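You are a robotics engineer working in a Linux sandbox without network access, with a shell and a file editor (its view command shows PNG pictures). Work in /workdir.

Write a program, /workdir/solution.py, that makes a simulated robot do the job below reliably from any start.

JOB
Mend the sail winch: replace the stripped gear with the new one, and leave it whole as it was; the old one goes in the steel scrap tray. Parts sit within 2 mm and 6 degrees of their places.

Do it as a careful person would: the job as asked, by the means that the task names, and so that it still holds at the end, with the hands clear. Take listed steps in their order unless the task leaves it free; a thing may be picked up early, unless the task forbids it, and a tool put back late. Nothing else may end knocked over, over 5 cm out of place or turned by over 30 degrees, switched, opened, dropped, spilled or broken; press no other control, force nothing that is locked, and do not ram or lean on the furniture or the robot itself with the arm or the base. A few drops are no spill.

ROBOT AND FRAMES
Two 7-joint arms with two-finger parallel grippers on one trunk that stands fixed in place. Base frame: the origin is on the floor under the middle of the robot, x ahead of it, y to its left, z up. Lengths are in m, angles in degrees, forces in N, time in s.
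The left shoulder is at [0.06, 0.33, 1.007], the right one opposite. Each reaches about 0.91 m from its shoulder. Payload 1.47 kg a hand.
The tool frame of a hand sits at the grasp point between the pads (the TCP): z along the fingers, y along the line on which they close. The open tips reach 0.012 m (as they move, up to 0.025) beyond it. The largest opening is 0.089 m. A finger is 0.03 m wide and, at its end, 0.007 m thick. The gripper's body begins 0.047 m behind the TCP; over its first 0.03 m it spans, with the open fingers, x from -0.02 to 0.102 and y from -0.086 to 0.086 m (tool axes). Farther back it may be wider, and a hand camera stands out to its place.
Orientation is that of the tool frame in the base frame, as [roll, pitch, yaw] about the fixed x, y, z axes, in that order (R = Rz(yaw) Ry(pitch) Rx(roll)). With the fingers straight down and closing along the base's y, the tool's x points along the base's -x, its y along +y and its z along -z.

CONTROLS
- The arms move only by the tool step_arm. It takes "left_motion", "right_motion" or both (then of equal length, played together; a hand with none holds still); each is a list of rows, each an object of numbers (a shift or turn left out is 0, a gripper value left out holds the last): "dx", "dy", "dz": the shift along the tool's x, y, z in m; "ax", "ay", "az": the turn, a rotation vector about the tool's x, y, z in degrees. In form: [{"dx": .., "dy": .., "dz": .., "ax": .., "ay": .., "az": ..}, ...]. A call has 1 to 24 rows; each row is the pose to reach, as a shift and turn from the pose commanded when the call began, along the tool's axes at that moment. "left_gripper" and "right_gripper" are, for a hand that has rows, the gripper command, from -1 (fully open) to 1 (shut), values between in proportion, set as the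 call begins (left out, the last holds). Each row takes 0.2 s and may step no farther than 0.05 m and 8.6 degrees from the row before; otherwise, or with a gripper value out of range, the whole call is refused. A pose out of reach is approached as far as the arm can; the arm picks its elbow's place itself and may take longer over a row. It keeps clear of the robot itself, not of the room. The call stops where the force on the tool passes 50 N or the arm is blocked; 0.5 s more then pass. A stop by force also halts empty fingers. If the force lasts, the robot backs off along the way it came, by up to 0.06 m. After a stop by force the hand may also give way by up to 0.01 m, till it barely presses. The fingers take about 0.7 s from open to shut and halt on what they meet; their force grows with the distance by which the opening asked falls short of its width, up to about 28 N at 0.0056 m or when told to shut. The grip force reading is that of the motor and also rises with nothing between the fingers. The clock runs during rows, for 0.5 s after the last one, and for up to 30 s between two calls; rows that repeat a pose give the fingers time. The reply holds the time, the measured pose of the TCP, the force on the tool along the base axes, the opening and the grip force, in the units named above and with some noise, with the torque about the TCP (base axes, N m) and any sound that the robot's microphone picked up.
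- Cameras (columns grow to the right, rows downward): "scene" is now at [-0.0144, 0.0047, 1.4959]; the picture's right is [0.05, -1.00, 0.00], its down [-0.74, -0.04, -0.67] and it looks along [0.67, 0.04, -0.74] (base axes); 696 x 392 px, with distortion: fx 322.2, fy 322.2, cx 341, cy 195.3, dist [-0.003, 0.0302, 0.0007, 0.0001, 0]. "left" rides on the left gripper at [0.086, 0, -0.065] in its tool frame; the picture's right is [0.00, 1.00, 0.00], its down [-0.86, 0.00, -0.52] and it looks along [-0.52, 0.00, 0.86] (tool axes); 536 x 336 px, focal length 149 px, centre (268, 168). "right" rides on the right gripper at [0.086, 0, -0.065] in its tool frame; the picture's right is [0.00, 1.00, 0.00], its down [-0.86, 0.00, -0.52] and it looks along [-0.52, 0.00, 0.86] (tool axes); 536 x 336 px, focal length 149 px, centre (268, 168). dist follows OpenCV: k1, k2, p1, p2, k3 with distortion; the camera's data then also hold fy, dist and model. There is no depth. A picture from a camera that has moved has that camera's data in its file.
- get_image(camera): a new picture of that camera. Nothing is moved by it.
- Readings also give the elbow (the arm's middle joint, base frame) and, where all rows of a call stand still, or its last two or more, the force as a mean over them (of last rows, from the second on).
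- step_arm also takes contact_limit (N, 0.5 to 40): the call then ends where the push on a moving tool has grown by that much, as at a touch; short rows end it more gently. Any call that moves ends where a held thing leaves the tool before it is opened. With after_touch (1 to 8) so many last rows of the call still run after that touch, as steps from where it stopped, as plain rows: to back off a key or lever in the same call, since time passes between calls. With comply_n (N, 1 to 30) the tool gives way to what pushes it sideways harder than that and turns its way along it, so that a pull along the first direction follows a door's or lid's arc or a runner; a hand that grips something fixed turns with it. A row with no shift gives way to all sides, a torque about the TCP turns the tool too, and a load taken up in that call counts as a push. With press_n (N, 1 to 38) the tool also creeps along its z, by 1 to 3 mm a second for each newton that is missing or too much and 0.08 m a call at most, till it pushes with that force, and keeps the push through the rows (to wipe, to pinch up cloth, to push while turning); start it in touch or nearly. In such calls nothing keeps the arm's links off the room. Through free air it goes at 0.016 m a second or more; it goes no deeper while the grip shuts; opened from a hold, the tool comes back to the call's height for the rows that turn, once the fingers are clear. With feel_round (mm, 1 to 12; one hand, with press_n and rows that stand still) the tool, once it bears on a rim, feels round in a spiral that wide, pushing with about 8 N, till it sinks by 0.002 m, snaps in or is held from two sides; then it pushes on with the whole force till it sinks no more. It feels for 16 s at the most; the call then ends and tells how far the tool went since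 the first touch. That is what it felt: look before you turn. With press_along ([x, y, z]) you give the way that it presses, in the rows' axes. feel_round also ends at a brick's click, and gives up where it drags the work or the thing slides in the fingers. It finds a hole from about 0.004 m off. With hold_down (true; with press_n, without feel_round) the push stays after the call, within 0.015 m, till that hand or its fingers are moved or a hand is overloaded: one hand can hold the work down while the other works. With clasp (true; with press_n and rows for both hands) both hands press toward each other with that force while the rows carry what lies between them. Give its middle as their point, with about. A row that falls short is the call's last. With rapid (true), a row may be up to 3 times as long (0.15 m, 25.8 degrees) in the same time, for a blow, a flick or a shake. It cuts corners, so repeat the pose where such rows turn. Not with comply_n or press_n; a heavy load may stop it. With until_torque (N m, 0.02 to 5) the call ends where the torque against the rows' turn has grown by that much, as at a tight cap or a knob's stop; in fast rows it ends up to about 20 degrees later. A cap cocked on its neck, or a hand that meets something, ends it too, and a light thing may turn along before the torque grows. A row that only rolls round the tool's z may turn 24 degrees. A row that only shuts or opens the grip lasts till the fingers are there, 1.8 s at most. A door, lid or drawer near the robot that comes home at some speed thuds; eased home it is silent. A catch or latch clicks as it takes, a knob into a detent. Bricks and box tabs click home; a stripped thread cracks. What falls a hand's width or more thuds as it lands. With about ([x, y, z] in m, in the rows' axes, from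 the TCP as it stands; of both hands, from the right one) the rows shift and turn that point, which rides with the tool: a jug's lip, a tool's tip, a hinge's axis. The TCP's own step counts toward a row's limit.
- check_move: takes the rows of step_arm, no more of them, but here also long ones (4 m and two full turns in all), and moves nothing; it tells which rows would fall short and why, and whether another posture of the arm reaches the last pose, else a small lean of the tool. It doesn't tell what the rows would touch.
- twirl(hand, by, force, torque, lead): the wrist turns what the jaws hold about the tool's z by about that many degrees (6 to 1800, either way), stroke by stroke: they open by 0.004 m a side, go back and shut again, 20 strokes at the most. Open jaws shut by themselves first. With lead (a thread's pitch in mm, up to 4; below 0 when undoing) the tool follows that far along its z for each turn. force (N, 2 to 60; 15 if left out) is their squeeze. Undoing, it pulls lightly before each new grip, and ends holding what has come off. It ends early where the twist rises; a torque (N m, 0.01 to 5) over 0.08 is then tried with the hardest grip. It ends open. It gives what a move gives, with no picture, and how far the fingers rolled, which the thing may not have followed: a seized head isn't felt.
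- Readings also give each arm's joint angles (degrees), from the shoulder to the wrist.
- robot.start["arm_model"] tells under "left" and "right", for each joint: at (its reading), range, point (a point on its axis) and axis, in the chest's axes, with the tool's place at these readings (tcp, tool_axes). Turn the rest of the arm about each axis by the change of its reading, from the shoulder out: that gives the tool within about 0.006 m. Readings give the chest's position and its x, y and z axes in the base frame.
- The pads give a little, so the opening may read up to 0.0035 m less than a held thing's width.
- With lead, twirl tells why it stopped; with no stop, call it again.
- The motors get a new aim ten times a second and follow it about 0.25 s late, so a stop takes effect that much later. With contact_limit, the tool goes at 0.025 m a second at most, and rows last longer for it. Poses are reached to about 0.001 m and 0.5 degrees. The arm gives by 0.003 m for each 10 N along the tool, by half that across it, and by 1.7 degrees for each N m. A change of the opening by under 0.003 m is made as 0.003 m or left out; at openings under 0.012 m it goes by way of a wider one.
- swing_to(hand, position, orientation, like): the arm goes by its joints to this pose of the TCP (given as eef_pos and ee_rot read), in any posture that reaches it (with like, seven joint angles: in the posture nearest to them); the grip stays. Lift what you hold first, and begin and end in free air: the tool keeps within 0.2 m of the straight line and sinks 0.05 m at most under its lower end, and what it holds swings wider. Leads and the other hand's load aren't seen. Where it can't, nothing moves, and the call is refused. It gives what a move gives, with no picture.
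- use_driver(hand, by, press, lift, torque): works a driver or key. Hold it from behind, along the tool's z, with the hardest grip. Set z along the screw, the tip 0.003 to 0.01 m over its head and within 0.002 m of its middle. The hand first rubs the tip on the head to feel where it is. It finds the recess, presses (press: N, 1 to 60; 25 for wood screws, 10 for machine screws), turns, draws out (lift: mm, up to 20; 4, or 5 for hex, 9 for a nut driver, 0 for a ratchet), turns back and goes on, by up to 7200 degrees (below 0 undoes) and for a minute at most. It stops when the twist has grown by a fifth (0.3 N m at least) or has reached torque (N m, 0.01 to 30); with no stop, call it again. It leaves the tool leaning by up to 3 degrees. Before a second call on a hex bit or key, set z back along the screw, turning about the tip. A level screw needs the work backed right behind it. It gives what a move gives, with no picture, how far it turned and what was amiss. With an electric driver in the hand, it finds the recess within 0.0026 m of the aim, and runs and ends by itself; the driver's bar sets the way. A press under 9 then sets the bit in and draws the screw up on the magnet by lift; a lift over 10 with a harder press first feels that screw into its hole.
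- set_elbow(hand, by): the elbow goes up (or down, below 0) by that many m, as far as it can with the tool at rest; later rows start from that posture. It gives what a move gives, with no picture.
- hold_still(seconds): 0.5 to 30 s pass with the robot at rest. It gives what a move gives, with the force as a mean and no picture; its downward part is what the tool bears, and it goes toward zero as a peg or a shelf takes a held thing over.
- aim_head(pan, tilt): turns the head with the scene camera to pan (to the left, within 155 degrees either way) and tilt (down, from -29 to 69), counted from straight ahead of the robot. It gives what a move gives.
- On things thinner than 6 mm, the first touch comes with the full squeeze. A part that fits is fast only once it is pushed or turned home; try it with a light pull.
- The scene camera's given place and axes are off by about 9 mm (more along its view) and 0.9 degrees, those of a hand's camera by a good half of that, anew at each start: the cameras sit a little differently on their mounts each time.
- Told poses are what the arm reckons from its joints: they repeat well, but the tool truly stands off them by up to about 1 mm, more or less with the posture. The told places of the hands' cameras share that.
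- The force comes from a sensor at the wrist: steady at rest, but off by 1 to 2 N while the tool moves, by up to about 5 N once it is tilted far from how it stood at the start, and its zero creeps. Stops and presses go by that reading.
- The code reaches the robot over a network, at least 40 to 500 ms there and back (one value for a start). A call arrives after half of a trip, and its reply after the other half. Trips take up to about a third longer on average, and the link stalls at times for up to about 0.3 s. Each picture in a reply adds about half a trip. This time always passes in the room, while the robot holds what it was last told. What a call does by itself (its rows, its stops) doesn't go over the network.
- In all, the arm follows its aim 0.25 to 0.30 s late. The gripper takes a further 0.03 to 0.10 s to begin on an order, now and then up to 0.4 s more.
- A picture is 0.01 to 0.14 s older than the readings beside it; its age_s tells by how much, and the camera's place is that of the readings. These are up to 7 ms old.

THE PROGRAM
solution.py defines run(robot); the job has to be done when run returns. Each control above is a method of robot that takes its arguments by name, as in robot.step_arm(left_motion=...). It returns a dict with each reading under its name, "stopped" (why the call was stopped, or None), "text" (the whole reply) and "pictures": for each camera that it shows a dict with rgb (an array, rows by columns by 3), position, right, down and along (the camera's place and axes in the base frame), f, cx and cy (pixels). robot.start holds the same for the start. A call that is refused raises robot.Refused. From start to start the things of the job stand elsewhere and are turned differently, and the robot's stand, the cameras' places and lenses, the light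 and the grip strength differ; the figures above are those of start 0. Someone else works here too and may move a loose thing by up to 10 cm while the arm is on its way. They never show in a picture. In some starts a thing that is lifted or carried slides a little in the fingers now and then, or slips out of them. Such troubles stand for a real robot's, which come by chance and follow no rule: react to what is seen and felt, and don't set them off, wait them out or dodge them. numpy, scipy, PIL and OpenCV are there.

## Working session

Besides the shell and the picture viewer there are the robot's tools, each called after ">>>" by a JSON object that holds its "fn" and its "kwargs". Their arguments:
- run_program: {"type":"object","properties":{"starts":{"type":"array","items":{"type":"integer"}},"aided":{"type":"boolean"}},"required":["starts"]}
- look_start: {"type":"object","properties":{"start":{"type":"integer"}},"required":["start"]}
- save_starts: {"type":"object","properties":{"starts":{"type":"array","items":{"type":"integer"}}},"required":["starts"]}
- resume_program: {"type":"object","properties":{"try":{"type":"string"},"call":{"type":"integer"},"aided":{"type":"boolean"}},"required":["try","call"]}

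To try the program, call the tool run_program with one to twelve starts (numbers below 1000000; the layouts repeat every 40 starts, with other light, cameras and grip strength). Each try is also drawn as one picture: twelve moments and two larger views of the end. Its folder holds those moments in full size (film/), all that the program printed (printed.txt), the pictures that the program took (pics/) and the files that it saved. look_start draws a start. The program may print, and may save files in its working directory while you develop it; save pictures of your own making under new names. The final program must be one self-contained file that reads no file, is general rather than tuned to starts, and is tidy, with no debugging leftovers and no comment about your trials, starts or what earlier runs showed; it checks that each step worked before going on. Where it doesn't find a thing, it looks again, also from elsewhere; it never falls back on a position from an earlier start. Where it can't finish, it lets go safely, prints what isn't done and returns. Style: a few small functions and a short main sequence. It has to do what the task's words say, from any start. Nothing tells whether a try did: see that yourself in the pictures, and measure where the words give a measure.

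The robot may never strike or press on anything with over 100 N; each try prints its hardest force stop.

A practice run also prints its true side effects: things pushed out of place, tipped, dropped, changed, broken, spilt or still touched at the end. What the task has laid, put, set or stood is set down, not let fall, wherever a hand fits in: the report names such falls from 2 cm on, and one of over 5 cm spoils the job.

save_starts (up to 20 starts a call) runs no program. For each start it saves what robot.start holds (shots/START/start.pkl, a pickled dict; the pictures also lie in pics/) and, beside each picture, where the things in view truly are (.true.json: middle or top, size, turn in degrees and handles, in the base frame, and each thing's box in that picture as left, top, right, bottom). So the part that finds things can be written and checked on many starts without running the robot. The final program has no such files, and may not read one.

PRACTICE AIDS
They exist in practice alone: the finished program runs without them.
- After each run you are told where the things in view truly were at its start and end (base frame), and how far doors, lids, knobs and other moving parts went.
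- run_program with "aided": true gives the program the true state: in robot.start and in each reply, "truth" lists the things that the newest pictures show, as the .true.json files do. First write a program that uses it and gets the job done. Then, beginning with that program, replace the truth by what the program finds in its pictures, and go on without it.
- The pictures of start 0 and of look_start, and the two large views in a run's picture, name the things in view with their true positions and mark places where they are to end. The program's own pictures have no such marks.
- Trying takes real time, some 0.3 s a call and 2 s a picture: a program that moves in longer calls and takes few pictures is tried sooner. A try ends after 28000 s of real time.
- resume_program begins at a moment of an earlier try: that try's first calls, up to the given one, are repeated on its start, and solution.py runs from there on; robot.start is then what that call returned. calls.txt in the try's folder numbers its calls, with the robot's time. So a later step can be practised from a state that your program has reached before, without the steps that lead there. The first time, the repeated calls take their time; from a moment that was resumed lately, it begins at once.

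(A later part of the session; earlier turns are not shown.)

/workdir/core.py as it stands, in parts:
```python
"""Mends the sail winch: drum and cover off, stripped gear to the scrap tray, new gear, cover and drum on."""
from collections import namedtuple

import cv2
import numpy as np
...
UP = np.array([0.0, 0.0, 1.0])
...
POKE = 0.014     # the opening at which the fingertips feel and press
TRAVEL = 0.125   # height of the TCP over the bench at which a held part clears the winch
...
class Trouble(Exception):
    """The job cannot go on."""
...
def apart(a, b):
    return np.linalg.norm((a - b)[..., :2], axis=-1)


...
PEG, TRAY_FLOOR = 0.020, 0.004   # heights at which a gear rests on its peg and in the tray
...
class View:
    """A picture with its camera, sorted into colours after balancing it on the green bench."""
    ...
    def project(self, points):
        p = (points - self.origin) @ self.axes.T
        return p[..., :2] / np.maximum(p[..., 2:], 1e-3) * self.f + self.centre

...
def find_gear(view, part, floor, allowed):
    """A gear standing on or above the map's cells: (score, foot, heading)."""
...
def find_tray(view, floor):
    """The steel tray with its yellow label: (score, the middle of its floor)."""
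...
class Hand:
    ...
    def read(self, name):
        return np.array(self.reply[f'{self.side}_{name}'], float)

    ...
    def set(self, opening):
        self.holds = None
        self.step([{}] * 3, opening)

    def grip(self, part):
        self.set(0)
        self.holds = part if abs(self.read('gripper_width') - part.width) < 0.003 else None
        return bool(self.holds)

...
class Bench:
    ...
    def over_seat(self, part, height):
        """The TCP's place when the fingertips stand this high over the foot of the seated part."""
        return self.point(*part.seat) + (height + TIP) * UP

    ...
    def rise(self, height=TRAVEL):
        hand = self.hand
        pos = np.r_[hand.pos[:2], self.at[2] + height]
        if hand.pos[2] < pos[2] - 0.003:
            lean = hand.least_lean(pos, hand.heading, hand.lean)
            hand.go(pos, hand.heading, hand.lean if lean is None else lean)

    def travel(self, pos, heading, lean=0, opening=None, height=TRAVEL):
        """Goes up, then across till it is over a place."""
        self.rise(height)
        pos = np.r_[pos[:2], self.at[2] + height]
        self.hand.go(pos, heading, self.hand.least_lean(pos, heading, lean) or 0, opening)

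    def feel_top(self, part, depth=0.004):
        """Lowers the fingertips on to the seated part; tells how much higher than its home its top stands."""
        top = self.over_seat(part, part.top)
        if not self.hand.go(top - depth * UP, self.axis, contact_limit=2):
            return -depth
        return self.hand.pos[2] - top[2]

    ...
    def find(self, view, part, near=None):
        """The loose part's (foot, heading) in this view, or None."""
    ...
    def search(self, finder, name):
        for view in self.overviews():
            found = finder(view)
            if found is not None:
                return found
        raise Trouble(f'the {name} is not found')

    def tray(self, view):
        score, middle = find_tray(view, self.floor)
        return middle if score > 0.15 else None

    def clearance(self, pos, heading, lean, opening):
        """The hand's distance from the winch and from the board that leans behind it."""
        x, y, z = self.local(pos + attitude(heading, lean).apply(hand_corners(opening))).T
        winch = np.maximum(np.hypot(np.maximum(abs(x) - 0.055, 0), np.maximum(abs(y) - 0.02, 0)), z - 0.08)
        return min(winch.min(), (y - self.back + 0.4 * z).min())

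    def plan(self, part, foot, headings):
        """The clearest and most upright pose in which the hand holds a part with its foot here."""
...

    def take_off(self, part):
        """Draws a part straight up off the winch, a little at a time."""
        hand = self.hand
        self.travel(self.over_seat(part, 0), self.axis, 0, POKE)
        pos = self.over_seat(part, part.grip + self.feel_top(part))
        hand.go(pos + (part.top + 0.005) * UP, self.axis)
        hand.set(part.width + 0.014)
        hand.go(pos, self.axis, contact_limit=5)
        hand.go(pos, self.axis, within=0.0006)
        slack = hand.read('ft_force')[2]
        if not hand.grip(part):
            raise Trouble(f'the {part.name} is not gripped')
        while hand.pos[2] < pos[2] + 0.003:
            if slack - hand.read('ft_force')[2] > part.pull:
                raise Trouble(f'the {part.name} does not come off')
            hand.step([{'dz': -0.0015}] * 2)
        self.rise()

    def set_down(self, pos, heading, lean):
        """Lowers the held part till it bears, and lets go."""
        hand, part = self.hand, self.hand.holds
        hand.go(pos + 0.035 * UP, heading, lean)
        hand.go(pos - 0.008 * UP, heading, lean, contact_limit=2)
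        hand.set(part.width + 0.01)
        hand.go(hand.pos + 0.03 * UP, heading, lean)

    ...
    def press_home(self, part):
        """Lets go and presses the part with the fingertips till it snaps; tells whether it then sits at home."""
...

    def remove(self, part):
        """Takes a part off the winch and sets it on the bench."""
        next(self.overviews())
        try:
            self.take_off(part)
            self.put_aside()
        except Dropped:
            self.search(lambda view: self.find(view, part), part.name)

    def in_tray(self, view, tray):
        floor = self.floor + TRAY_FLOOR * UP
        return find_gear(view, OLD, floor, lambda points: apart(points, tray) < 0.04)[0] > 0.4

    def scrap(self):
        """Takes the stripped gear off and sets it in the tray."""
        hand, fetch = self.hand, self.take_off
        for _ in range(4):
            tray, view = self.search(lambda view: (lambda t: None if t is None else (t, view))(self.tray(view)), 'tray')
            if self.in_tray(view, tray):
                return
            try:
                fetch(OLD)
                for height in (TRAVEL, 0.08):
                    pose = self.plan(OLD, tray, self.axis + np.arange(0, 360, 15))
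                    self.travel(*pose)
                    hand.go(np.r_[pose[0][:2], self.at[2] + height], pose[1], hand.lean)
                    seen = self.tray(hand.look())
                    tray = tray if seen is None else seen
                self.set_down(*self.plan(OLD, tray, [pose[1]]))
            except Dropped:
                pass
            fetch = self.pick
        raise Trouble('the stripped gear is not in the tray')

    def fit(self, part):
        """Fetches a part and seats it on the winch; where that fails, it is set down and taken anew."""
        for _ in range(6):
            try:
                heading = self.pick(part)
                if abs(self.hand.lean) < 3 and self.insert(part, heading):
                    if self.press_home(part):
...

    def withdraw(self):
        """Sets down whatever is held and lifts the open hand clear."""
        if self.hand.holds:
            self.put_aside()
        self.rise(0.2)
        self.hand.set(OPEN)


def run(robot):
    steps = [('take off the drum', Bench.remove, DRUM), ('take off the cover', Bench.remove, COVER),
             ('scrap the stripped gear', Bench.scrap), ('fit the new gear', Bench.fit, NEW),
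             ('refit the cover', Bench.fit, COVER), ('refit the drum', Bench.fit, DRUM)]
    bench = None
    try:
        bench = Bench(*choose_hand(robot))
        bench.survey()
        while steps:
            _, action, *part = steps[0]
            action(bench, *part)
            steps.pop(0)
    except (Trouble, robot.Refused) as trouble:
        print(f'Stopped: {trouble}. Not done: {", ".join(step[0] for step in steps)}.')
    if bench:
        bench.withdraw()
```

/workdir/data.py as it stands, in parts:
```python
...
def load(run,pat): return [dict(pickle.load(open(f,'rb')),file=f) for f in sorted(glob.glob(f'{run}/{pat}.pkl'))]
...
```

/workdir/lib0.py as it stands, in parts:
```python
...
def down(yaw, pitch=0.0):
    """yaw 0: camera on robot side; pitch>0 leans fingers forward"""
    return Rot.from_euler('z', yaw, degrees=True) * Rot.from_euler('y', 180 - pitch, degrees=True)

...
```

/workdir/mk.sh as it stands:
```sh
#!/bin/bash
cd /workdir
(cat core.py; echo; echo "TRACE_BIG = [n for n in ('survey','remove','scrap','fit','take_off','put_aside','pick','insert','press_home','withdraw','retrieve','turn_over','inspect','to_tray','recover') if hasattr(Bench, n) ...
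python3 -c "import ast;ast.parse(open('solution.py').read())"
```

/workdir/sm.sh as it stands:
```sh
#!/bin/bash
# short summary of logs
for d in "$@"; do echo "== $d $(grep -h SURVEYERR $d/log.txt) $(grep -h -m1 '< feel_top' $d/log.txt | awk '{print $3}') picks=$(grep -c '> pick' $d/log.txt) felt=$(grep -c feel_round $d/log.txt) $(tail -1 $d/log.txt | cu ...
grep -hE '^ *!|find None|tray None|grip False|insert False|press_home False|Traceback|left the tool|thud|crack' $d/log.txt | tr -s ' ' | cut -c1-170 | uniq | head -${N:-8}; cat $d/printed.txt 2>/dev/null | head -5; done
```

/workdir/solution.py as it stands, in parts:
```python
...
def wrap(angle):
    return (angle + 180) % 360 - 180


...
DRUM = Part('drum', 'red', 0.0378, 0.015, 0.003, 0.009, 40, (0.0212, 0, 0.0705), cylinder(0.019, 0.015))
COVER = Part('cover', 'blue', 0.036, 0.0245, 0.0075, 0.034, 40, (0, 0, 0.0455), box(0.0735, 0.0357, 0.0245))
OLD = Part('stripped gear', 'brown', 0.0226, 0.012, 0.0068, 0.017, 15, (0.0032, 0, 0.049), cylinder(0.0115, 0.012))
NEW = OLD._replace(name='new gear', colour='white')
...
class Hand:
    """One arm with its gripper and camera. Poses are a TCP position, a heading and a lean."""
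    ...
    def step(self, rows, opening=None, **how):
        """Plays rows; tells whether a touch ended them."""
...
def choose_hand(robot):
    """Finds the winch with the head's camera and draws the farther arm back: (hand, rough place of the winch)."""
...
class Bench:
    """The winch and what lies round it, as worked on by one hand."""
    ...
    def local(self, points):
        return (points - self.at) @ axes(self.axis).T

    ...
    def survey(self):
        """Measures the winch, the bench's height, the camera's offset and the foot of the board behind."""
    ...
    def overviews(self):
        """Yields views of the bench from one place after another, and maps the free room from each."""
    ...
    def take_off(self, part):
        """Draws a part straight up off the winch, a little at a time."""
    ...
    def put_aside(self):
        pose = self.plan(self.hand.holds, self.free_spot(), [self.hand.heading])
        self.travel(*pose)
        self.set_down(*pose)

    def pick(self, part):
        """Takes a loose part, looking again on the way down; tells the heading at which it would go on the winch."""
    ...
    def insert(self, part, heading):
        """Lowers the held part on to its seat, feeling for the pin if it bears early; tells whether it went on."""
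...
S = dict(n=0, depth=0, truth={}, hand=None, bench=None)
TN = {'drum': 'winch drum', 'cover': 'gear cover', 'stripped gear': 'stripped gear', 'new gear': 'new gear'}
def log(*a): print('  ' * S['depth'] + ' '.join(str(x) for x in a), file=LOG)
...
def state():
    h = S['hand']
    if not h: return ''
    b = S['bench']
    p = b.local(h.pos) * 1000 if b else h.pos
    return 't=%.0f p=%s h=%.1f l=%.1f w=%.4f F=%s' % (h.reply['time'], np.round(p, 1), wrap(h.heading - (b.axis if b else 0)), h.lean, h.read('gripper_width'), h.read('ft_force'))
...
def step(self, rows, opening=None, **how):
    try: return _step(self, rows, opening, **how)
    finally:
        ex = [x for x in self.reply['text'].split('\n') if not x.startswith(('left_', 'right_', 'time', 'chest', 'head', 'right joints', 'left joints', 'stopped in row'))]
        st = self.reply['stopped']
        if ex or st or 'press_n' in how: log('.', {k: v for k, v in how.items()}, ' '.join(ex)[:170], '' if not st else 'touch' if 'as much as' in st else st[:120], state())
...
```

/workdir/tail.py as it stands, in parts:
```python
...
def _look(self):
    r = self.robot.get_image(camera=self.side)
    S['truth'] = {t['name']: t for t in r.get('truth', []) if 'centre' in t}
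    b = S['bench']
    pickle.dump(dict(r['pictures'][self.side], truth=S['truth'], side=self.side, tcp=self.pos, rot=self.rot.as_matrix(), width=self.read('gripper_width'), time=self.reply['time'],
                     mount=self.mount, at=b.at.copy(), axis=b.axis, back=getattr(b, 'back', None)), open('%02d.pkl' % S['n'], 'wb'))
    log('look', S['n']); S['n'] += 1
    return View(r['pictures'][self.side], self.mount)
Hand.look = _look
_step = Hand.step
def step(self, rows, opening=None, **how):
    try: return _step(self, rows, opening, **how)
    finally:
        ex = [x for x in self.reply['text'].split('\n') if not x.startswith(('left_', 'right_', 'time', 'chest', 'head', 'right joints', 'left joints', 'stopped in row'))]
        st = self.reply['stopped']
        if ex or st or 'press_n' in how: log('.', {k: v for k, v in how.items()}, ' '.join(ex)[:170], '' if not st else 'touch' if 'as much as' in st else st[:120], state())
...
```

```bash
cd /workdir && cat > inject.py <<'EOF'


# ======== development only: lets a part go on purpose, to exercise the recovery ========
J = dict(left={}, rng=None)
_go = Hand.go
def go(self, pos, heading, lean=0, opening=None, within=0.003, **how):
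    part = self.holds
    if part and part.name in J['left'] and not how:
        d = np.linalg.norm(pos - self.pos)
        if d > J['left'][part.name]:
            k = J['left'].pop(part.name) / d
            _go(self, self.pos + k * (pos - self.pos), self.heading + k * wrap(heading - self.heading), self.lean + k * (lean - self.lean))
            log('INJECT', part.name, state())
            self.holds = None
            self.step([{}], part.width + 0.005)
            self.holds = part
            J['report'] = part
            self.step([{}] * 3, 0)
        else:
            J['left'][part.name] -= d
    return _go(self, pos, heading, lean, opening, within, **how)
Hand.go = go
_look2 = Hand.look
def look(self):
    v = _look2(self)
    part = J.pop('report', None)
    if part:
        t = S['truth'].get(TN[part.name])
        log('LANDED', part.name, S['n'] - 1, t and (np.round(S['bench'].local(np.array(t['centre'])) * 1000).tolist(), 'tilt', t['tilt'], 'yaw', round(wrap(t['yaw'] + 180 - S['bench'].axis)), t['size']))
    return v
Hand.look = look
def seed(robot): J['rng'] = np.random.default_rng(int(abs(robot.start['pictures']['scene']['position']).sum() * 1e4 + robot.start['pictures']['scene']['f'] * 10) + SALT)
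EOF
cat > x1.py <<'EOF'
SALT = 0
def run(robot):
    seed(robot); rng = J['rng']
    b = Bench(*choose_hand(robot)); b.survey()
    for part in (DRUM, COVER, OLD, NEW):
        try:
            next(b.overviews())
            J['left'] = {part.name: rng.uniform(0.015, 0.14) if part is not NEW else rng.uniform(0.03, 0.24)}
            if part is NEW:
                b.insert(part, b.pick(part))
            else:
                b.take_off(part); b.put_aside()
        except Dropped: pass
        except Trouble as e: log('T', e)
        if b.hand.holds: b.put_aside()
        next(b.overviews())
        t = S['truth'].get(TN[part.name])
        if t and part in (DRUM, COVER) and t['centre'][2] > 0.785: break
    log('END')
EOF
./mk.sh; cat inject.py x1.py >> solution.py
```

```text
(no output)
```

>>> {"fn": "run_program", "kwargs": {"starts": [80,81,82,83,84,85,86,87,88,89,90,91], "aided": true}}

```text
start 80: the program ran to its end; ended at 68 s after 41 calls; force stops 0; side effects: none; picture: runs/017_start80/film.png
truly, at the start (base frame, m): new gear middle [0.68, -0.199, 0.767], turned -56.0 degrees; gear cover middle [0.655, -0.03, 0.798], turned -90.0 degrees; winch drum middle [0.655, -0.009, 0.818], turned -90.0 degrees; steel scrap tray top [0.675, 0.13, 0.744], turned -90.0 degrees; battery hatch middle [0.582, 0.309, 0.751], turned -90.0 degrees
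truly, at the end (base frame, m): new gear middle [0.68, -0.199, 0.767], turned -56.0 degrees; gear cover middle [0.655, -0.03, 0.798], turned -90.0 degrees; winch drum middle [0.655, -0.009, 0.819], turned -90.0 degrees; steel scrap tray top [0.675, 0.13, 0.744], turned -90.0 degrees; steel scrap tray middle [0.675, 0.13, 0.75], turned -90.0 degrees; peg block middle [0.68, -0.199, 0.755], turned -56.0 degrees; leaflet middle [0.868, -0.011, 0.873], turned -96.0 degrees; crystal holder middle [0.695, 0.267, 0.761], turned -90.0 degrees; crystal block middle [0.695, 0.267, 0.748], turned -90.0 degrees; battery hatch middle [0.582, 0.309, 0.751], turned -90.0 degrees; radio module middle [0.69, 0.335, 0.754], turned -90.0 degrees

start 81: the program ran to its end; ended at 86 s after 65 calls; force stops 0; side effects: none; picture: runs/017_start81/film.png
truly, at the start (base frame, m): new gear middle [0.667, -0.246, 0.767], turned -59.0 degrees; gear cover middle [0.705, -0.08, 0.798], turned -90.0 degrees; winch drum middle [0.705, -0.059, 0.818], turned -90.0 degrees; steel scrap tray top [0.725, 0.08, 0.744], turned -90.0 degrees; battery hatch middle [0.632, 0.259, 0.751], turned -90.0 degrees; peg block middle [0.667, -0.246, 0.755], turned -59.0 degrees; crystal holder middle [0.745, 0.217, 0.761], turned -90.0 degrees; steel scrap tray middle [0.725, 0.08, 0.75], turned -90.0 degrees; crystal block middle [0.745, 0.217, 0.748], turned -90.0 degrees
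truly, at the end (base frame, m): new gear middle [0.667, -0.246, 0.767], turned -59.0 degrees; gear cover middle [0.705, -0.08, 0.799], turned -90.0 degrees; winch drum middle [0.596, -0.097, 0.747], turned -122.0 degrees; steel scrap tray top [0.725, 0.08, 0.744], turned -90.0 degrees; leaflet middle [0.893, -0.146, 0.873], turned -93.0 degrees; peg block middle [0.667, -0.246, 0.755], turned -59.0 degrees; steel scrap tray middle [0.725, 0.08, 0.75], turned -90.0 degrees; crystal holder middle [0.745, 0.217, 0.761], turned -90.0 degrees; crystal block middle [0.745, 0.217, 0.748], turned -90.0 degrees; battery hatch middle [0.632, 0.259, 0.751], turned -90.0 degrees; radio module middle [0.74, 0.285, 0.754], turned -90.0 degrees

start 82: the program ran to its end; ended at 139 s after 105 calls; force stops 0; side effects: sw cover on the floor; sw gear old was dropped, not set down; picture: runs/017_start82/film.png
truly, at the start (base frame, m): new gear middle [0.595, -0.223, 0.767], turned -84.0 degrees; gear cover middle [0.655, -0.03, 0.798], turned -90.0 degrees; winch drum middle [0.655, -0.009, 0.818], turned -90.0 degrees; steel scrap tray top [0.57, -0.113, 0.744], turned -139.0 degrees; peg block middle [0.595, -0.223, 0.755], turned -84.0 degrees; steel scrap tray middle [0.57, -0.113, 0.75], turned -139.0 degrees; battery hatch middle [0.582, 0.309, 0.751], turned -90.0 degrees
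truly, at the end (base frame, m):

start 83: the program ran to its end; ended at 140 s after 110 calls; force stops 0; side effects: sw gear old was dropped, not set down; picture: runs/017_start83/film.png
truly, at the start (base frame, m): new gear middle [0.623, -0.24, 0.767], turned -115.0 degrees; gear cover middle [0.655, -0.08, 0.798], turned -90.0 degrees; winch drum middle [0.655, -0.059, 0.818], turned -90.0 degrees; steel scrap tray top [0.675, 0.08, 0.744], turned -90.0 degrees; peg block middle [0.623, -0.24, 0.755], turned -115.0 degrees; battery hatch middle [0.582, 0.259, 0.751], turned -90.0 degrees; steel scrap tray middle [0.675, 0.08, 0.75], turned -90.0 degrees; crystal holder middle [0.695, 0.217, 0.761], turned -90.0 degrees; crystal block middle [0.695, 0.217, 0.748], turned -90.0 degrees; radio module middle [0.69, 0.285, 0.754], turned -90.0 degrees
truly, at the end (base frame, m): new gear middle [0.631, -0.16, 0.748], turned -123.0 degrees; gear cover middle [0.498, -0.031, 0.752], turned -125.0 degrees; winch drum middle [0.562, -0.08, 0.747], turned -85.0 degrees; stripped gear middle [0.584, -0.102, 0.748], turned -64.0 degrees; steel scrap tray top [0.675, 0.08, 0.744], turned -90.0 degrees; peg block middle [0.622, -0.24, 0.755], turned -115.0 degrees; leaflet middle [0.857, -0.093, 0.873], turned -90.0 degrees; steel scrap tray middle [0.675, 0.08, 0.75], turned -90.0 degrees; crystal holder middle [0.695, 0.217, 0.761], turned -90.0 degrees; crystal block middle [0.695, 0.217, 0.748], turned -90.0 degrees; battery hatch middle [0.582, 0.259, 0.751], turned -90.0 degrees; radio module middle [0.69, 0.285, 0.754], turned -90.0 degrees

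start 84: the program ran to its end; ended at 61 s after 40 calls; force stops 0; side effects: none; picture: runs/017_start84/film.png
truly, at the start (base frame, m): new gear middle [0.621, -0.248, 0.767], turned -64.0 degrees; gear cover middle [0.705, -0.13, 0.798], turned -90.0 degrees; winch drum middle [0.705, -0.109, 0.818], turned -90.0 degrees; steel scrap tray top [0.617, -0.077, 0.744], turned 4.0 degrees; steel scrap tray middle [0.617, -0.077, 0.75], turned 4.0 degrees; battery hatch middle [0.632, 0.209, 0.751], turned -90.0 degrees; crystal holder middle [0.745, 0.167, 0.761], turned -90.0 degrees; crystal block middle [0.745, 0.167, 0.748], turned -90.0 degrees; radio module middle [0.74, 0.235, 0.754], turned -90.0 degrees; peg block middle [0.621, -0.248, 0.755], turned -64.0 degrees
truly, at the end (base frame, m): new gear middle [0.621, -0.248, 0.767], turned -64.0 degrees; gear cover middle [0.705, -0.13, 0.798], turned -90.0 degrees; winch drum middle [0.703, -0.145, 0.829], turned 107.0 degrees; steel scrap tray top [0.617, -0.077, 0.744], turned 4.0 degrees; steel scrap tray middle [0.617, -0.077, 0.75], turned 4.0 degrees; peg block middle [0.621, -0.248, 0.755], turned -64.0 degrees; leaflet middle [0.923, -0.091, 0.873], turned -88.0 degrees; crystal holder middle [0.745, 0.167, 0.761], turned -90.0 degrees; crystal block middle [0.745, 0.167, 0.748], turned -90.0 degrees; battery hatch middle [0.632, 0.209, 0.751], turned -90.0 degrees; radio module middle [0.74, 0.235, 0.754], turned -90.0 degrees

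start 85: the program ran to its end; ended at 101 s after 61 calls; force stops 0; side effects: sw drum on the floor; picture: runs/017_start85/film.png
truly, at the start (base frame, m): new gear middle [0.636, -0.343, 0.767], turned -102.0 degrees; gear cover middle [0.655, -0.18, 0.798], turned -90.0 degrees; winch drum middle [0.655, -0.159, 0.818], turned -90.0 degrees; steel scrap tray top [0.557, -0.183, 0.744], turned 112.0 degrees; battery hatch middle [0.582, 0.159, 0.751], turned -90.0 degrees; crystal holder middle [0.695, 0.117, 0.761], turned -90.0 degrees; crystal block middle [0.695, 0.117, 0.748], turned -90.0 degrees; radio module middle [0.69, 0.185, 0.754], turned -90.0 degrees; steel scrap tray middle [0.557, -0.183, 0.75], turned 112.0 degrees; cream radio set middle [0.701, 0.355, 0.787], turned -90.0 degrees
truly, at the end (base frame, m): new gear middle [0.636, -0.343, 0.767], turned -102.0 degrees; gear cover middle [0.667, -0.141, 0.792], turned -97.0 degrees; stripped gear middle [0.655, -0.177, 0.796], turned -94.0 degrees; steel scrap tray top [0.557, -0.183, 0.744], turned 112.0 degrees; steel scrap tray middle [0.557, -0.183, 0.75], turned 112.0 degrees; leaflet middle [0.847, -0.131, 0.873], turned -95.0 degrees; peg block middle [0.636, -0.343, 0.755], turned -102.0 degrees; crystal holder middle [0.695, 0.117, 0.761], turned -90.0 degrees; crystal block middle [0.695, 0.117, 0.748], turned -90.0 degrees; battery hatch middle [0.582, 0.159, 0.751], turned -90.0 degrees; radio module middle [0.69, 0.185, 0.754], turned -90.0 degrees

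start 86: the program ran to its end; ended at 90 s after 64 calls; force stops 0; side effects: none; picture: runs/017_start86/film.png
truly, at the start (base frame, m): new gear middle [0.653, -0.311, 0.767], turned -123.0 degrees; gear cover middle [0.705, -0.13, 0.798], turned -90.0 degrees; winch drum middle [0.705, -0.109, 0.818], turned -90.0 degrees; steel scrap tray top [0.725, 0.03, 0.744], turned -90.0 degrees; battery hatch middle [0.632, 0.209, 0.751], turned -90.0 degrees; crystal holder middle [0.745, 0.167, 0.761], turned -90.0 degrees; steel scrap tray middle [0.725, 0.03, 0.75], turned -90.0 degrees; peg block middle [0.653, -0.311, 0.755], turned -123.0 degrees; crystal block middle [0.745, 0.167, 0.748], turned -90.0 degrees; radio module middle [0.74, 0.235, 0.754], turned -90.0 degrees
truly, at the end (base frame, m): new gear middle [0.653, -0.311, 0.767], turned -123.0 degrees; gear cover middle [0.705, -0.13, 0.799], turned -89.0 degrees; winch drum middle [0.782, -0.114, 0.747], turned -137.0 degrees; steel scrap tray top [0.725, 0.03, 0.744], turned -90.0 degrees; leaflet middle [0.909, -0.125, 0.873], turned -85.0 degrees; steel scrap tray middle [0.725, 0.03, 0.75], turned -90.0 degrees; peg block middle [0.653, -0.311, 0.755], turned -123.0 degrees; crystal holder middle [0.745, 0.167, 0.761], turned -90.0 degrees; crystal block middle [0.745, 0.167, 0.748], turned -90.0 degrees; battery hatch middle [0.632, 0.209, 0.751], turned -90.0 degrees; radio module middle [0.74, 0.235, 0.754], turned -90.0 degrees

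start 87: the program ran to its end; ended at 152 s after 99 calls; force stops 0; side effects: sw gear old was dropped, not set down; picture: runs/017_start87/film.png
truly, at the start (base frame, m): new gear middle [0.757, -0.251, 0.767], turned -129.0 degrees; gear cover middle [0.705, -0.13, 0.798], turned -90.0 degrees; winch drum middle [0.705, -0.109, 0.818], turned -90.0 degrees; steel scrap tray top [0.725, 0.03, 0.744], turned -90.0 degrees; battery hatch middle [0.632, 0.209, 0.751], turned -90.0 degrees
truly, at the end (base frame, m): new gear middle [0.622, -0.393, 0.748], turned -21.0 degrees; gear cover middle [0.635, 0.011, 0.752], turned 132.0 degrees; winch drum middle [0.639, -0.122, 0.747], turned -91.0 degrees; stripped gear middle [0.547, -0.146, 0.751], turned -6.0 degrees; steel scrap tray top [0.725, 0.03, 0.744], turned -90.0 degrees; peg block middle [0.758, -0.251, 0.755], turned -129.0 degrees; steel scrap tray middle [0.725, 0.03, 0.75], turned -90.0 degrees; leaflet middle [0.938, -0.192, 0.873], turned -93.0 degrees; crystal holder middle [0.745, 0.167, 0.761], turned -90.0 degrees; crystal block middle [0.745, 0.167, 0.748], turned -90.0 degrees; battery hatch middle [0.632, 0.209, 0.751], turned -90.0 degrees; radio module middle [0.74, 0.235, 0.754], turned -90.0 degrees

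start 88: the program ran to its end; ended at 162 s after 102 calls; force stops 0; side effects: none; picture: runs/017_start88/film.png
truly, at the start (base frame, m): new gear middle [0.648, 0.279, 0.767], turned -17.0 degrees; gear cover middle [0.52, 0.406, 0.798], turned -45.0 degrees; winch drum middle [0.505, 0.421, 0.818], turned -45.0 degrees; steel scrap tray top [0.439, 0.489, 0.744], turned -121.0 degrees; steel scrap tray middle [0.439, 0.489, 0.75], turned -121.0 degrees; crystal holder middle [0.338, 0.645, 0.761], turned -45.0 degrees; crystal block middle [0.338, 0.645, 0.748], turned -45.0 degrees; battery hatch middle [0.229, 0.595, 0.751], turned -45.0 degrees; radio module middle [0.287, 0.689, 0.754], turned -45.0 degrees; leaflet middle [0.722, 0.496, 0.873], turned -47.0 degrees; peg block middle [0.648, 0.279, 0.755], turned -17.0 degrees
truly, at the end (base frame, m): new gear middle [0.581, 0.347, 0.747], turned -21.0 degrees; gear cover middle [0.461, 0.248, 0.752], turned -30.0 degrees; winch drum middle [0.441, 0.342, 0.747], turned -46.0 degrees; stripped gear middle [0.522, 0.406, 0.809], turned -25.0 degrees; steel scrap tray top [0.439, 0.489, 0.744], turned -121.0 degrees; door middle [0.369, -0.44, 0.999], turned to 0.0 degrees (shut 0.0, open 100.0); steel scrap tray middle [0.439, 0.489, 0.75], turned -121.0 degrees; peg block middle [0.648, 0.279, 0.755], turned -17.0 degrees; leaflet middle [0.722, 0.496, 0.873], turned -47.0 degrees; crystal holder middle [0.338, 0.645, 0.761], turned -45.0 degrees; crystal block middle [0.338, 0.645, 0.748], turned -45.0 degrees; battery hatch middle [0.229, 0.595, 0.751], turned -45.0 degrees; radio module middle [0.287, 0.689, 0.754], turned -45.0 degrees
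truly, parts that move: door turns from 0 (shut) to 100 (open) degrees: 0 at the start, 0 to 0 on the way, 0 at the end

start 89: the program ran to its end; ended at 169 s after 105 calls; force stops 0; side effects: sw gear old was dropped, not set down; picture: runs/017_start89/film.png
truly, at the start (base frame, m): new gear middle [0.599, -0.349, 0.767], turned -91.0 degrees; gear cover middle [0.655, -0.23, 0.798], turned -90.0 degrees; winch drum middle [0.655, -0.209, 0.818], turned -90.0 degrees; steel scrap tray top [0.607, -0.129, 0.744], turned -158.0 degrees; peg block middle [0.599, -0.349, 0.755], turned -91.0 degrees; battery hatch middle [0.582, 0.109, 0.751], turned -90.0 degrees; steel scrap tray middle [0.607, -0.129, 0.75], turned -158.0 degrees; crystal holder middle [0.695, 0.067, 0.761], turned -90.0 degrees
truly, at the end (base frame, m): new gear middle [0.522, -0.323, 0.748], turned -132.0 degrees; gear cover middle [0.554, -0.236, 0.752], turned -130.0 degrees; winch drum middle [0.512, -0.211, 0.747], turned -90.0 degrees; stripped gear middle [0.556, -0.278, 0.748], turned 53.0 degrees; steel scrap tray top [0.607, -0.129, 0.744], turned -158.0 degrees; steel scrap tray middle [0.607, -0.129, 0.75], turned -158.0 degrees; peg block middle [0.599, -0.349, 0.755], turned -92.0 degrees; leaflet middle [0.885, -0.194, 0.873], turned -91.0 degrees; crystal holder middle [0.695, 0.067, 0.761], turned -90.0 degrees; crystal block middle [0.695, 0.067, 0.748], turned -90.0 degrees; battery hatch middle [0.582, 0.109, 0.751], turned -90.0 degrees; radio module middle [0.69, 0.135, 0.754], turned -90.0 degrees

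start 90: the program ran to its end; ended at 160 s after 100 calls; force stops 0; side effects: sw gear old was dropped, not set down; picture: runs/017_start90/film.png
truly, at the start (base frame, m): new gear middle [0.651, -0.431, 0.767], turned -104.0 degrees; gear cover middle [0.655, -0.23, 0.798], turned -90.0 degrees; winch drum middle [0.655, -0.209, 0.818], turned -90.0 degrees; steel scrap tray top [0.563, -0.189, 0.744], turned 83.0 degrees; battery hatch middle [0.582, 0.109, 0.751], turned -90.0 degrees; peg block middle [0.651, -0.431, 0.755], turned -104.0 degrees; crystal holder middle [0.695, 0.067, 0.761], turned -90.0 degrees; steel scrap tray middle [0.563, -0.189, 0.75], turned 83.0 degrees; crystal block middle [0.695, 0.067, 0.748], turned -90.0 degrees; radio module middle [0.69, 0.135, 0.754], turned -90.0 degrees
truly, at the end (base frame, m): new gear middle [0.679, -0.35, 0.747], turned 178.0 degrees; gear cover middle [0.62, -0.254, 0.77], turned -90.0 degrees; winch drum middle [0.587, -0.261, 0.747], turned -89.0 degrees; stripped gear middle [0.729, -0.383, 0.748], turned 115.0 degrees; steel scrap tray top [0.563, -0.189, 0.744], turned 83.0 degrees; steel scrap tray middle [0.563, -0.189, 0.75], turned 83.0 degrees; leaflet middle [0.858, -0.283, 0.873], turned -91.0 degrees; peg block middle [0.65, -0.431, 0.755], turned -104.0 degrees; crystal holder middle [0.695, 0.067, 0.761], turned -90.0 degrees; crystal block middle [0.695, 0.067, 0.748], turned -90.0 degrees; battery hatch middle [0.582, 0.109, 0.751], turned -90.0 degrees; radio module middle [0.69, 0.135, 0.754], turned -90.0 degrees

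start 91: the program ran to its end; ended at 145 s after 99 calls; force stops 0; side effects: sw drum on the floor; picture: runs/017_start91/film.png
truly, at the start (base frame, m): new gear middle [0.571, -0.249, 0.767], turned -62.0 degrees; gear cover middle [0.655, -0.13, 0.798], turned -90.0 degrees; winch drum middle [0.655, -0.109, 0.818], turned -90.0 degrees; steel scrap tray top [0.675, 0.03, 0.744], turned -90.0 degrees; peg block middle [0.571, -0.249, 0.755], turned -62.0 degrees; battery hatch middle [0.582, 0.209, 0.751], turned -90.0 degrees; steel scrap tray middle [0.675, 0.03, 0.75], turned -90.0 degrees
truly, at the end (base frame, m): new gear middle [0.571, -0.249, 0.767], turned -56.0 degrees; gear cover middle [0.547, -0.12, 0.758], turned -49.0 degrees; winch drum middle [0.202, -0.038, 0.007], turned 60.0 degrees; stripped gear middle [0.553, -0.07, 0.751], turned 46.0 degrees; steel scrap tray top [0.675, 0.03, 0.744], turned -90.0 degrees; peg block middle [0.571, -0.249, 0.755], turned -62.0 degrees; steel scrap tray middle [0.675, 0.03, 0.75], turned -90.0 degrees; leaflet middle [0.858, -0.225, 0.873], turned -84.0 degrees; crystal holder middle [0.695, 0.167, 0.761], turned -90.0 degrees; crystal block middle [0.695, 0.167, 0.748], turned -90.0 degrees; battery hatch middle [0.582, 0.209, 0.751], turned -90.0 degrees; radio module middle [0.69, 0.235, 0.754], turned -90.0 degrees
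```

```bash
cd /workdir && for d in runs/017_*; do echo "== $d"; grep -hE "INJECT|LANDED|^T |Traceback" $d/log.txt | tr -s ' ' | sed -E 's/ h=.*//; s/t=[0-9]+ //' | paste - - ; done; python3 - <<'EOF'
import glob,re,pickle,cv2,numpy as np
from core import *
ims=[]
for d in sorted(glob.glob('runs/017_*')):
    for l in open(d+'/log.txt'):
        m=re.search(r'LANDED ([a-z ]+) (\d+) \(',l)
        if m:
            p=pickle.load(open(f'{d}/{int(m.group(2)):02d}.pkl','rb')); v=View(p,p['mount'])
            t=p['truth'][{'drum':'winch drum','cover':'gear cover'}.get(m.group(1),m.group(1))]
            c=v.project(np.array(t['centre'])); im=cv2.resize(cv2.getRectSubPix(p['rgb'][:,:,::-1].copy(),(64,64),tuple(c)),None,fx=3,fy=3,interpolation=cv2.INTER_CUBIC)
            cv2.putText(im,f"{d[-2:]} {m.group(1)[:5]} {t['tilt']}",(2,12),0,.45,(0,255,255)); ims.append(im)
while len(ims)%8: ims.append(ims[0]*0)
cv2.imwrite('m.png',np.vstack([np.hstack(ims[i:i+8]) for i in range(0,len(ims),8)]))
EOF
```

```text
== runs/017_start80
 INJECT drum p=[ 20.5 -0.3 124.5]	LANDED drum 8 ([21.0, -1.0, 80.0], 'tilt', 0, 'yaw', 0, [0.038, 0.038, 0.015])
== runs/017_start81
 INJECT drum p=[ -9.7 106. 121.3]	LANDED drum 8 ([-17.0, 110.0, 7.0], 'tilt', 0, 'yaw', -32, [0.038, 0.038, 0.015])
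 INJECT cover p=[ -0.2 -0.1 119.3]	LANDED cover 10 ([-1.0, 1.0, 59.0], 'tilt', 0, 'yaw', 0, [0.074, 0.036, 0.024])
== runs/017_start82
 INJECT drum p=[ 25. 89.8 125.3]	LANDED drum 8 ([23.0, 83.0, 7.0], 'tilt', 0, 'yaw', 0, [0.038, 0.038, 0.015])
 INJECT cover p=[ 51.3 38.1 125.1]	LANDED cover 10 None
 INJECT stripped gear p=[ 4.3 0.3 125.2]	LANDED stripped gear 12 None
 INJECT new gear p=[-130.2 40.1 125.2]	LANDED new gear 18 None
== runs/017_start83
 INJECT drum p=[ -0.8 93.1 124.4]	LANDED drum 8 ([0.0, 91.0, 7.0], 'tilt', 0, 'yaw', 3, [0.038, 0.038, 0.015])
 INJECT cover p=[ 41.4 41.6 125.3]	LANDED cover 10 ([50.0, 156.0, 12.0], 'tilt', 180, 'yaw', -35, [0.074, 0.036, 0.024])
 INJECT stripped gear p=[-26.9 32.3 124.8]	LANDED stripped gear 12 ([-22.0, 70.0, 8.0], 'tilt', 39, 'yaw', 26, [0.023, 0.023, 0.014])
 INJECT new gear p=[-84.3 17.6 124.4]	LANDED new gear 18 ([-80.0, 23.0, 8.0], 'tilt', 40, 'yaw', -33, [0.023, 0.023, 0.014])
== runs/017_start84
 INJECT drum p=[ 19.7 3.2 126.3]	LANDED drum 8 ([-14.0, 2.0, 89.0], 'tilt', 90, 'yaw', -163, [0.038, 0.038, 0.015])
== runs/017_start85
 INJECT drum p=[ 32.6 9.4 124.3]	LANDED drum 8 ([536.0, 3253.0, -733.0], 'tilt', 0, 'yaw', -149, [0.038, 0.038, 0.015])
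 INJECT cover p=[ 22.6 12.7 124.9]	LANDED cover 10 ([39.0, -12.0, 52.0], 'tilt', 45, 'yaw', -7, [0.074, 0.036, 0.024])
== runs/017_start86
 INJECT drum p=[ 20.5 2.9 126.6]	LANDED drum 8 ([16.0, -76.0, 7.0], 'tilt', 180, 'yaw', -47, [0.038, 0.038, 0.015])
 INJECT cover p=[ 0.4 -0.2 106.6]	LANDED cover 10 ([1.0, 1.0, 59.0], 'tilt', 0, 'yaw', 1, [0.074, 0.036, 0.024])
== runs/017_start87
 INJECT drum p=[ 8.3 50.5 125.8]	LANDED drum 8 ([8.0, 66.0, 7.0], 'tilt', 0, 'yaw', -1, [0.038, 0.038, 0.015])
 INJECT cover p=[ 18.1 18.9 125.1]	LANDED cover 10 ([64.0, 74.0, 17.0], 'tilt', 173, 'yaw', -80, [0.074, 0.036, 0.024])
 INJECT stripped gear p=[-30. 33.7 125.6]	LANDED stripped gear 12 ([-16.0, 158.0, 11.0], 'tilt', 90, 'yaw', 84, [0.023, 0.023, 0.014])
 INJECT new gear p=[ -0.4 -1.7 125.2]	LANDED new gear 18 ([-263.0, 84.0, 8.0], 'tilt', 40, 'yaw', 69, [0.023, 0.023, 0.014])
== runs/017_start88
 INJECT drum p=[ 9. 37.2 124.6]	LANDED drum 8 ([9.0, 102.0, 7.0], 'tilt', 180, 'yaw', 0, [0.038, 0.038, 0.015])
 INJECT cover p=[-41.4 52.5 124. ]	LANDED cover 10 ([-71.0, 154.0, 12.0], 'tilt', 180, 'yaw', 15, [0.074, 0.036, 0.024])
 INJECT stripped gear p=[ 3.1 0.3 121.5]	LANDED stripped gear 12 ([-2.0, -1.0, 69.0], 'tilt', 46, 'yaw', 20, [0.023, 0.023, 0.014])
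 INJECT new gear p=[-85.8 -0.6 124.5]	LANDED new gear 18 ([-85.0, -1.0, 7.0], 'tilt', 0, 'yaw', 24, [0.023, 0.023, 0.014])
== runs/017_start89
 INJECT drum p=[ 12.6 43.2 125.3]	LANDED drum 8 ([13.0, 134.0, 7.0], 'tilt', 180, 'yaw', 0, [0.038, 0.038, 0.015])
 INJECT cover p=[-28.8 -7.5 125.4]	LANDED cover 10 None
 INJECT stripped gear p=[-39.2 -10.9 125.5]	LANDED stripped gear 12 None
 INJECT new gear p=[-62.1 28.4 124.9]	LANDED new gear 18 ([-92.0, 133.0, 8.0], 'tilt', 39, 'yaw', -42, [0.023, 0.023, 0.014])
== runs/017_start90
 INJECT drum p=[-37.3 69.3 126.4]	LANDED drum 8 ([-30.0, 65.0, 7.0], 'tilt', 0, 'yaw', 0, [0.038, 0.038, 0.015])
 INJECT cover p=[-13.5 8.9 125. ]	LANDED cover 10 ([-23.0, 35.0, 30.0], 'tilt', 75, 'yaw', 1, [0.074, 0.036, 0.024])
 INJECT stripped gear p=[-42.5 39.6 125. ]	LANDED stripped gear 12 ([-152.0, -74.0, 8.0], 'tilt', 41, 'yaw', -155, [0.023, 0.023, 0.014])
 INJECT new gear p=[-171. 3.3 124.8]	LANDED new gear 18 ([-119.0, -24.0, 7.0], 'tilt', 0, 'yaw', -92, [0.023, 0.023, 0.014])
== runs/017_start91
 INJECT drum p=[ 17.1 21.9 123.3]	LANDED drum 8 ([93.0, 454.0, -733.0], 'tilt', 180, 'yaw', 150, [0.038, 0.038, 0.015])
 INJECT cover p=[ 11.5 55.4 123. ]	LANDED cover 10 ([10.0, 102.0, 18.0], 'tilt', 90, 'yaw', 27, [0.074, 0.036, 0.024])
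 INJECT stripped gear p=[ 50. 38.7 125.5]	LANDED stripped gear 12 ([60.0, 103.0, 11.0], 'tilt', 90, 'yaw', 136, [0.023, 0.023, 0.014])
 INJECT new gear p=[-118.5 84.5 125.3]	LANDED new gear 18 ([-119.0, 85.0, 27.0], 'tilt', 0, 'yaw', 34, [0.023, 0.023, 0.014])
```

View /workdir/m.png

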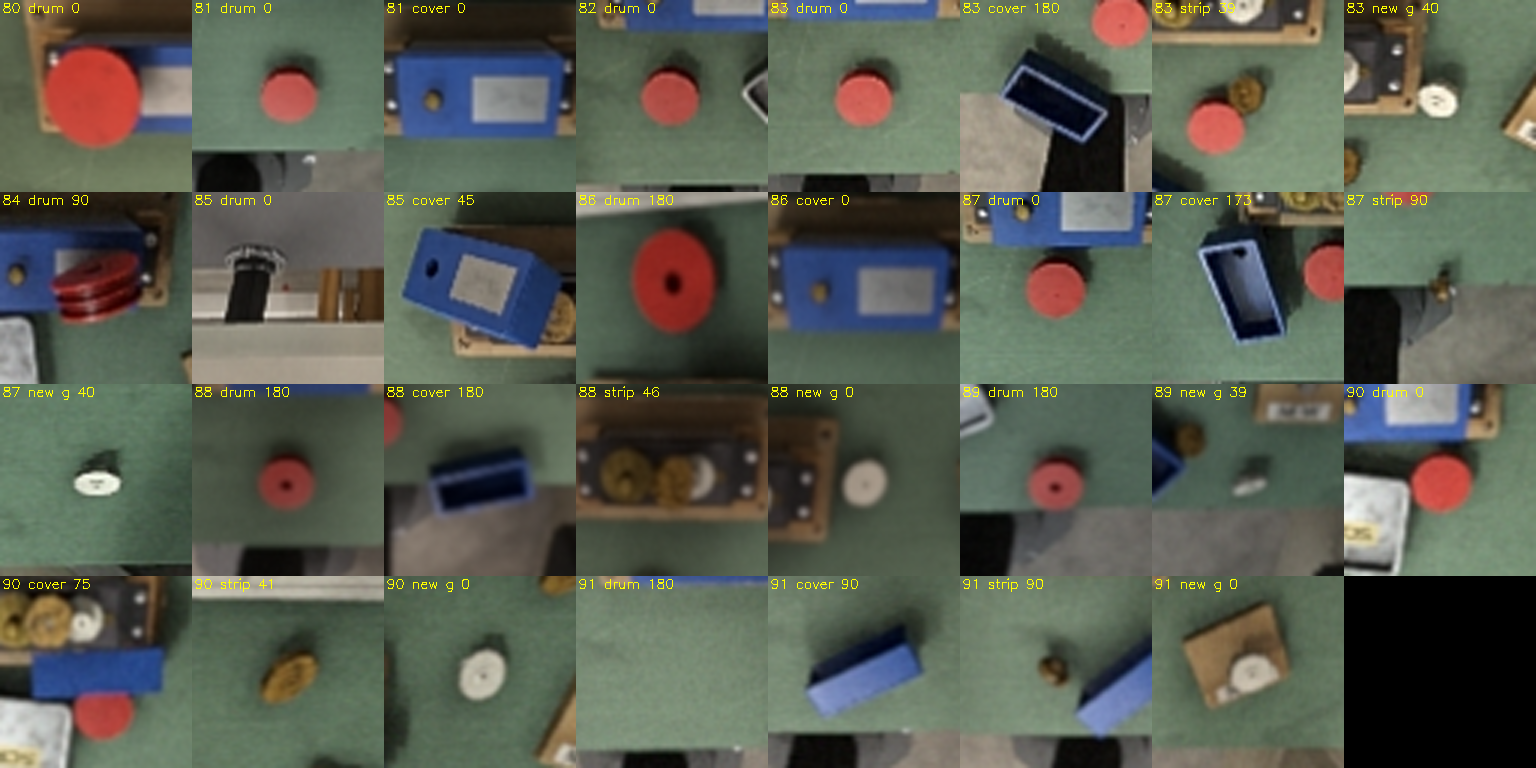

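```bash
cd /workdir && python3 - <<'EOF'
s=open('core.py').read()
a=s.index("    def take_off(self, part):"); b=s.index("    def set_down(self")
s=s[:a]+'''    def take_off(self, part):
        """Draws a part straight up off the winch, a little at a time; tells whether one was felt there."""
        hand = self.hand
        self.travel(self.over_seat(part, 0), self.axis, 0, POKE)
        high = self.feel_top(part)
        if high < -0.003:
            return False
        pos = self.over_seat(part, part.grip + high)
        hand.go(pos + (part.top + 0.005) * UP, self.axis)
        hand.set(part.width + 0.014)
        hand.go(pos, self.axis, contact_limit=5)
        hand.go(pos, self.axis, within=0.0006)
        slack = hand.read('ft_force')[2]
        if not hand.grip(part):
            raise Trouble(f'the {part.name} is not gripped')
        while hand.pos[2] < pos[2] + 0.003:
            if slack - hand.read('ft_force')[2] > part.pull:
                raise Trouble(f'the {part.name} does not come off')
            hand.step([{'dz': -0.0015}] * 2)
        self.rise()
        return True

'''+s[b:]
a=s.index("    def remove(self, part):"); b=s.index("    def withdraw(self")
s=s[:a]+'''    def remove(self, part):
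        """Takes a part off the winch and sets it on the bench."""
        for _ in range(4):
            next(self.overviews())
            with suppress(Dropped):
                if self.take_off(part):
                    self.put_aside()
                else:
                    self.search(lambda view: self.find(view, part), part.name)
                return
        raise Trouble(f'the {part.name} keeps slipping')

    def tray(self, view):
        """The middle of the tray's floor and whether the stripped gear lies in it, or None."""
        score, middle = find_tray(view, self.floor)
        gear = find_gear(view, OLD, self.floor + TRAY_FLOOR * UP, lambda points: apart(points, middle) < 0.04)
        return (middle, gear[0] > 0.4) if score > 0.15 else None

    def to_tray(self, tray):
        """Sets the held gear in the tray, looking again on the way down."""
        for height in (TRAVEL, 0.08):
            pos, heading, lean = self.plan(OLD, tray, self.axis + np.arange(0, 360, 15))
            self.travel(pos, heading, lean)
            self.hand.go(np.r_[pos[:2], self.at[2] + height], heading, self.hand.lean)
            tray = (self.tray(self.hand.look()) or [tray])[0]
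        self.set_down(*self.plan(OLD, tray, [heading]))

    def scrap(self, winch_open):
        """Sees to it that the stripped gear lies in the tray."""
        for _ in range(5):
            tray, done = self.search(self.tray, 'tray')
            if done:
                return
            with suppress(Dropped):
                if not (winch_open and self.take_off(OLD)):
                    self.pick(OLD)
                self.to_tray(tray)
        raise Trouble('the stripped gear is not in the tray')

    def fit(self, part):
        """Fetches a part and seats it on the winch; where that fails, it is set down and taken anew."""
        for attempt in range(6):
            with suppress(Dropped):
                if attempt and self.take_off(part):
                    self.put_aside()
                heading = self.pick(part)
                if abs(self.hand.lean) > 3 or not self.insert(part, heading):
                    self.put_aside()
                elif self.press_home(part):
                    return
        raise Trouble(f'the {part.name} does not go home')

'''+s[b:]
a=s.index("    def tray(self, view):\n        score, middle"); b=s.index("    def clearance(self")
s=s[:a]+s[b:]
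s=s.replace("from collections import namedtuple\n","from collections import namedtuple\nfrom contextlib import suppress\n")
s=s.replace("""('scrap the stripped gear', Bench.scrap), ('fit the new gear', Bench.fit, NEW),
             ('refit the cover', Bench.fit, COVER), ('refit the drum', Bench.fit, DRUM)]""","""('scrap the stripped gear', Bench.scrap, True), ('fit the new gear', Bench.fit, NEW),
             ('refit the cover', Bench.fit, COVER), ('refit the drum', Bench.fit, DRUM),
             ('check the tray', Bench.scrap, False)]""")
s=s.replace("""            _, action, *part = steps[0]
            action(bench, *part)""","""            _, action, what = steps[0]
            action(bench, what)""")
open('core.py','w').write(s)
t=open('tail.py').read()
t=t.replace("""    log('look', S['n']); S['n'] += 1
""","""    log('look', S['n']); S['n'] += 1
    part = S.pop('fell', None)
    if part:
        t = S['truth'].get(TN[part.name])
        log('LANDED', part.name, S['n'] - 1, t and (np.round(b.local(np.array(t['centre'])) * 1000).tolist(), 'tilt', t['tilt'], 'yaw', round(wrap(t['yaw'] + 180 - b.axis))))
""")
t=t.replace("""    try: return _step(self, rows, opening, **how)
""","""    part = self.holds
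    try: return _step(self, rows, opening, **how)
    except Dropped:
        S['fell'] = part; raise
""")
open('tail.py','w').write(t)
i=open('inject.py').read()
i=i[:i.index("_look2 = Hand.look")]+i[i.index("def seed"):]
i=i.replace("            J['report'] = part\n","")
open('inject.py','w').write(i)
EOF
sed -i "s/|left the tool|thud|crack/|LANDED|thud|crack/" sm.sh; ./mk.sh
```

```text
(no output)
```

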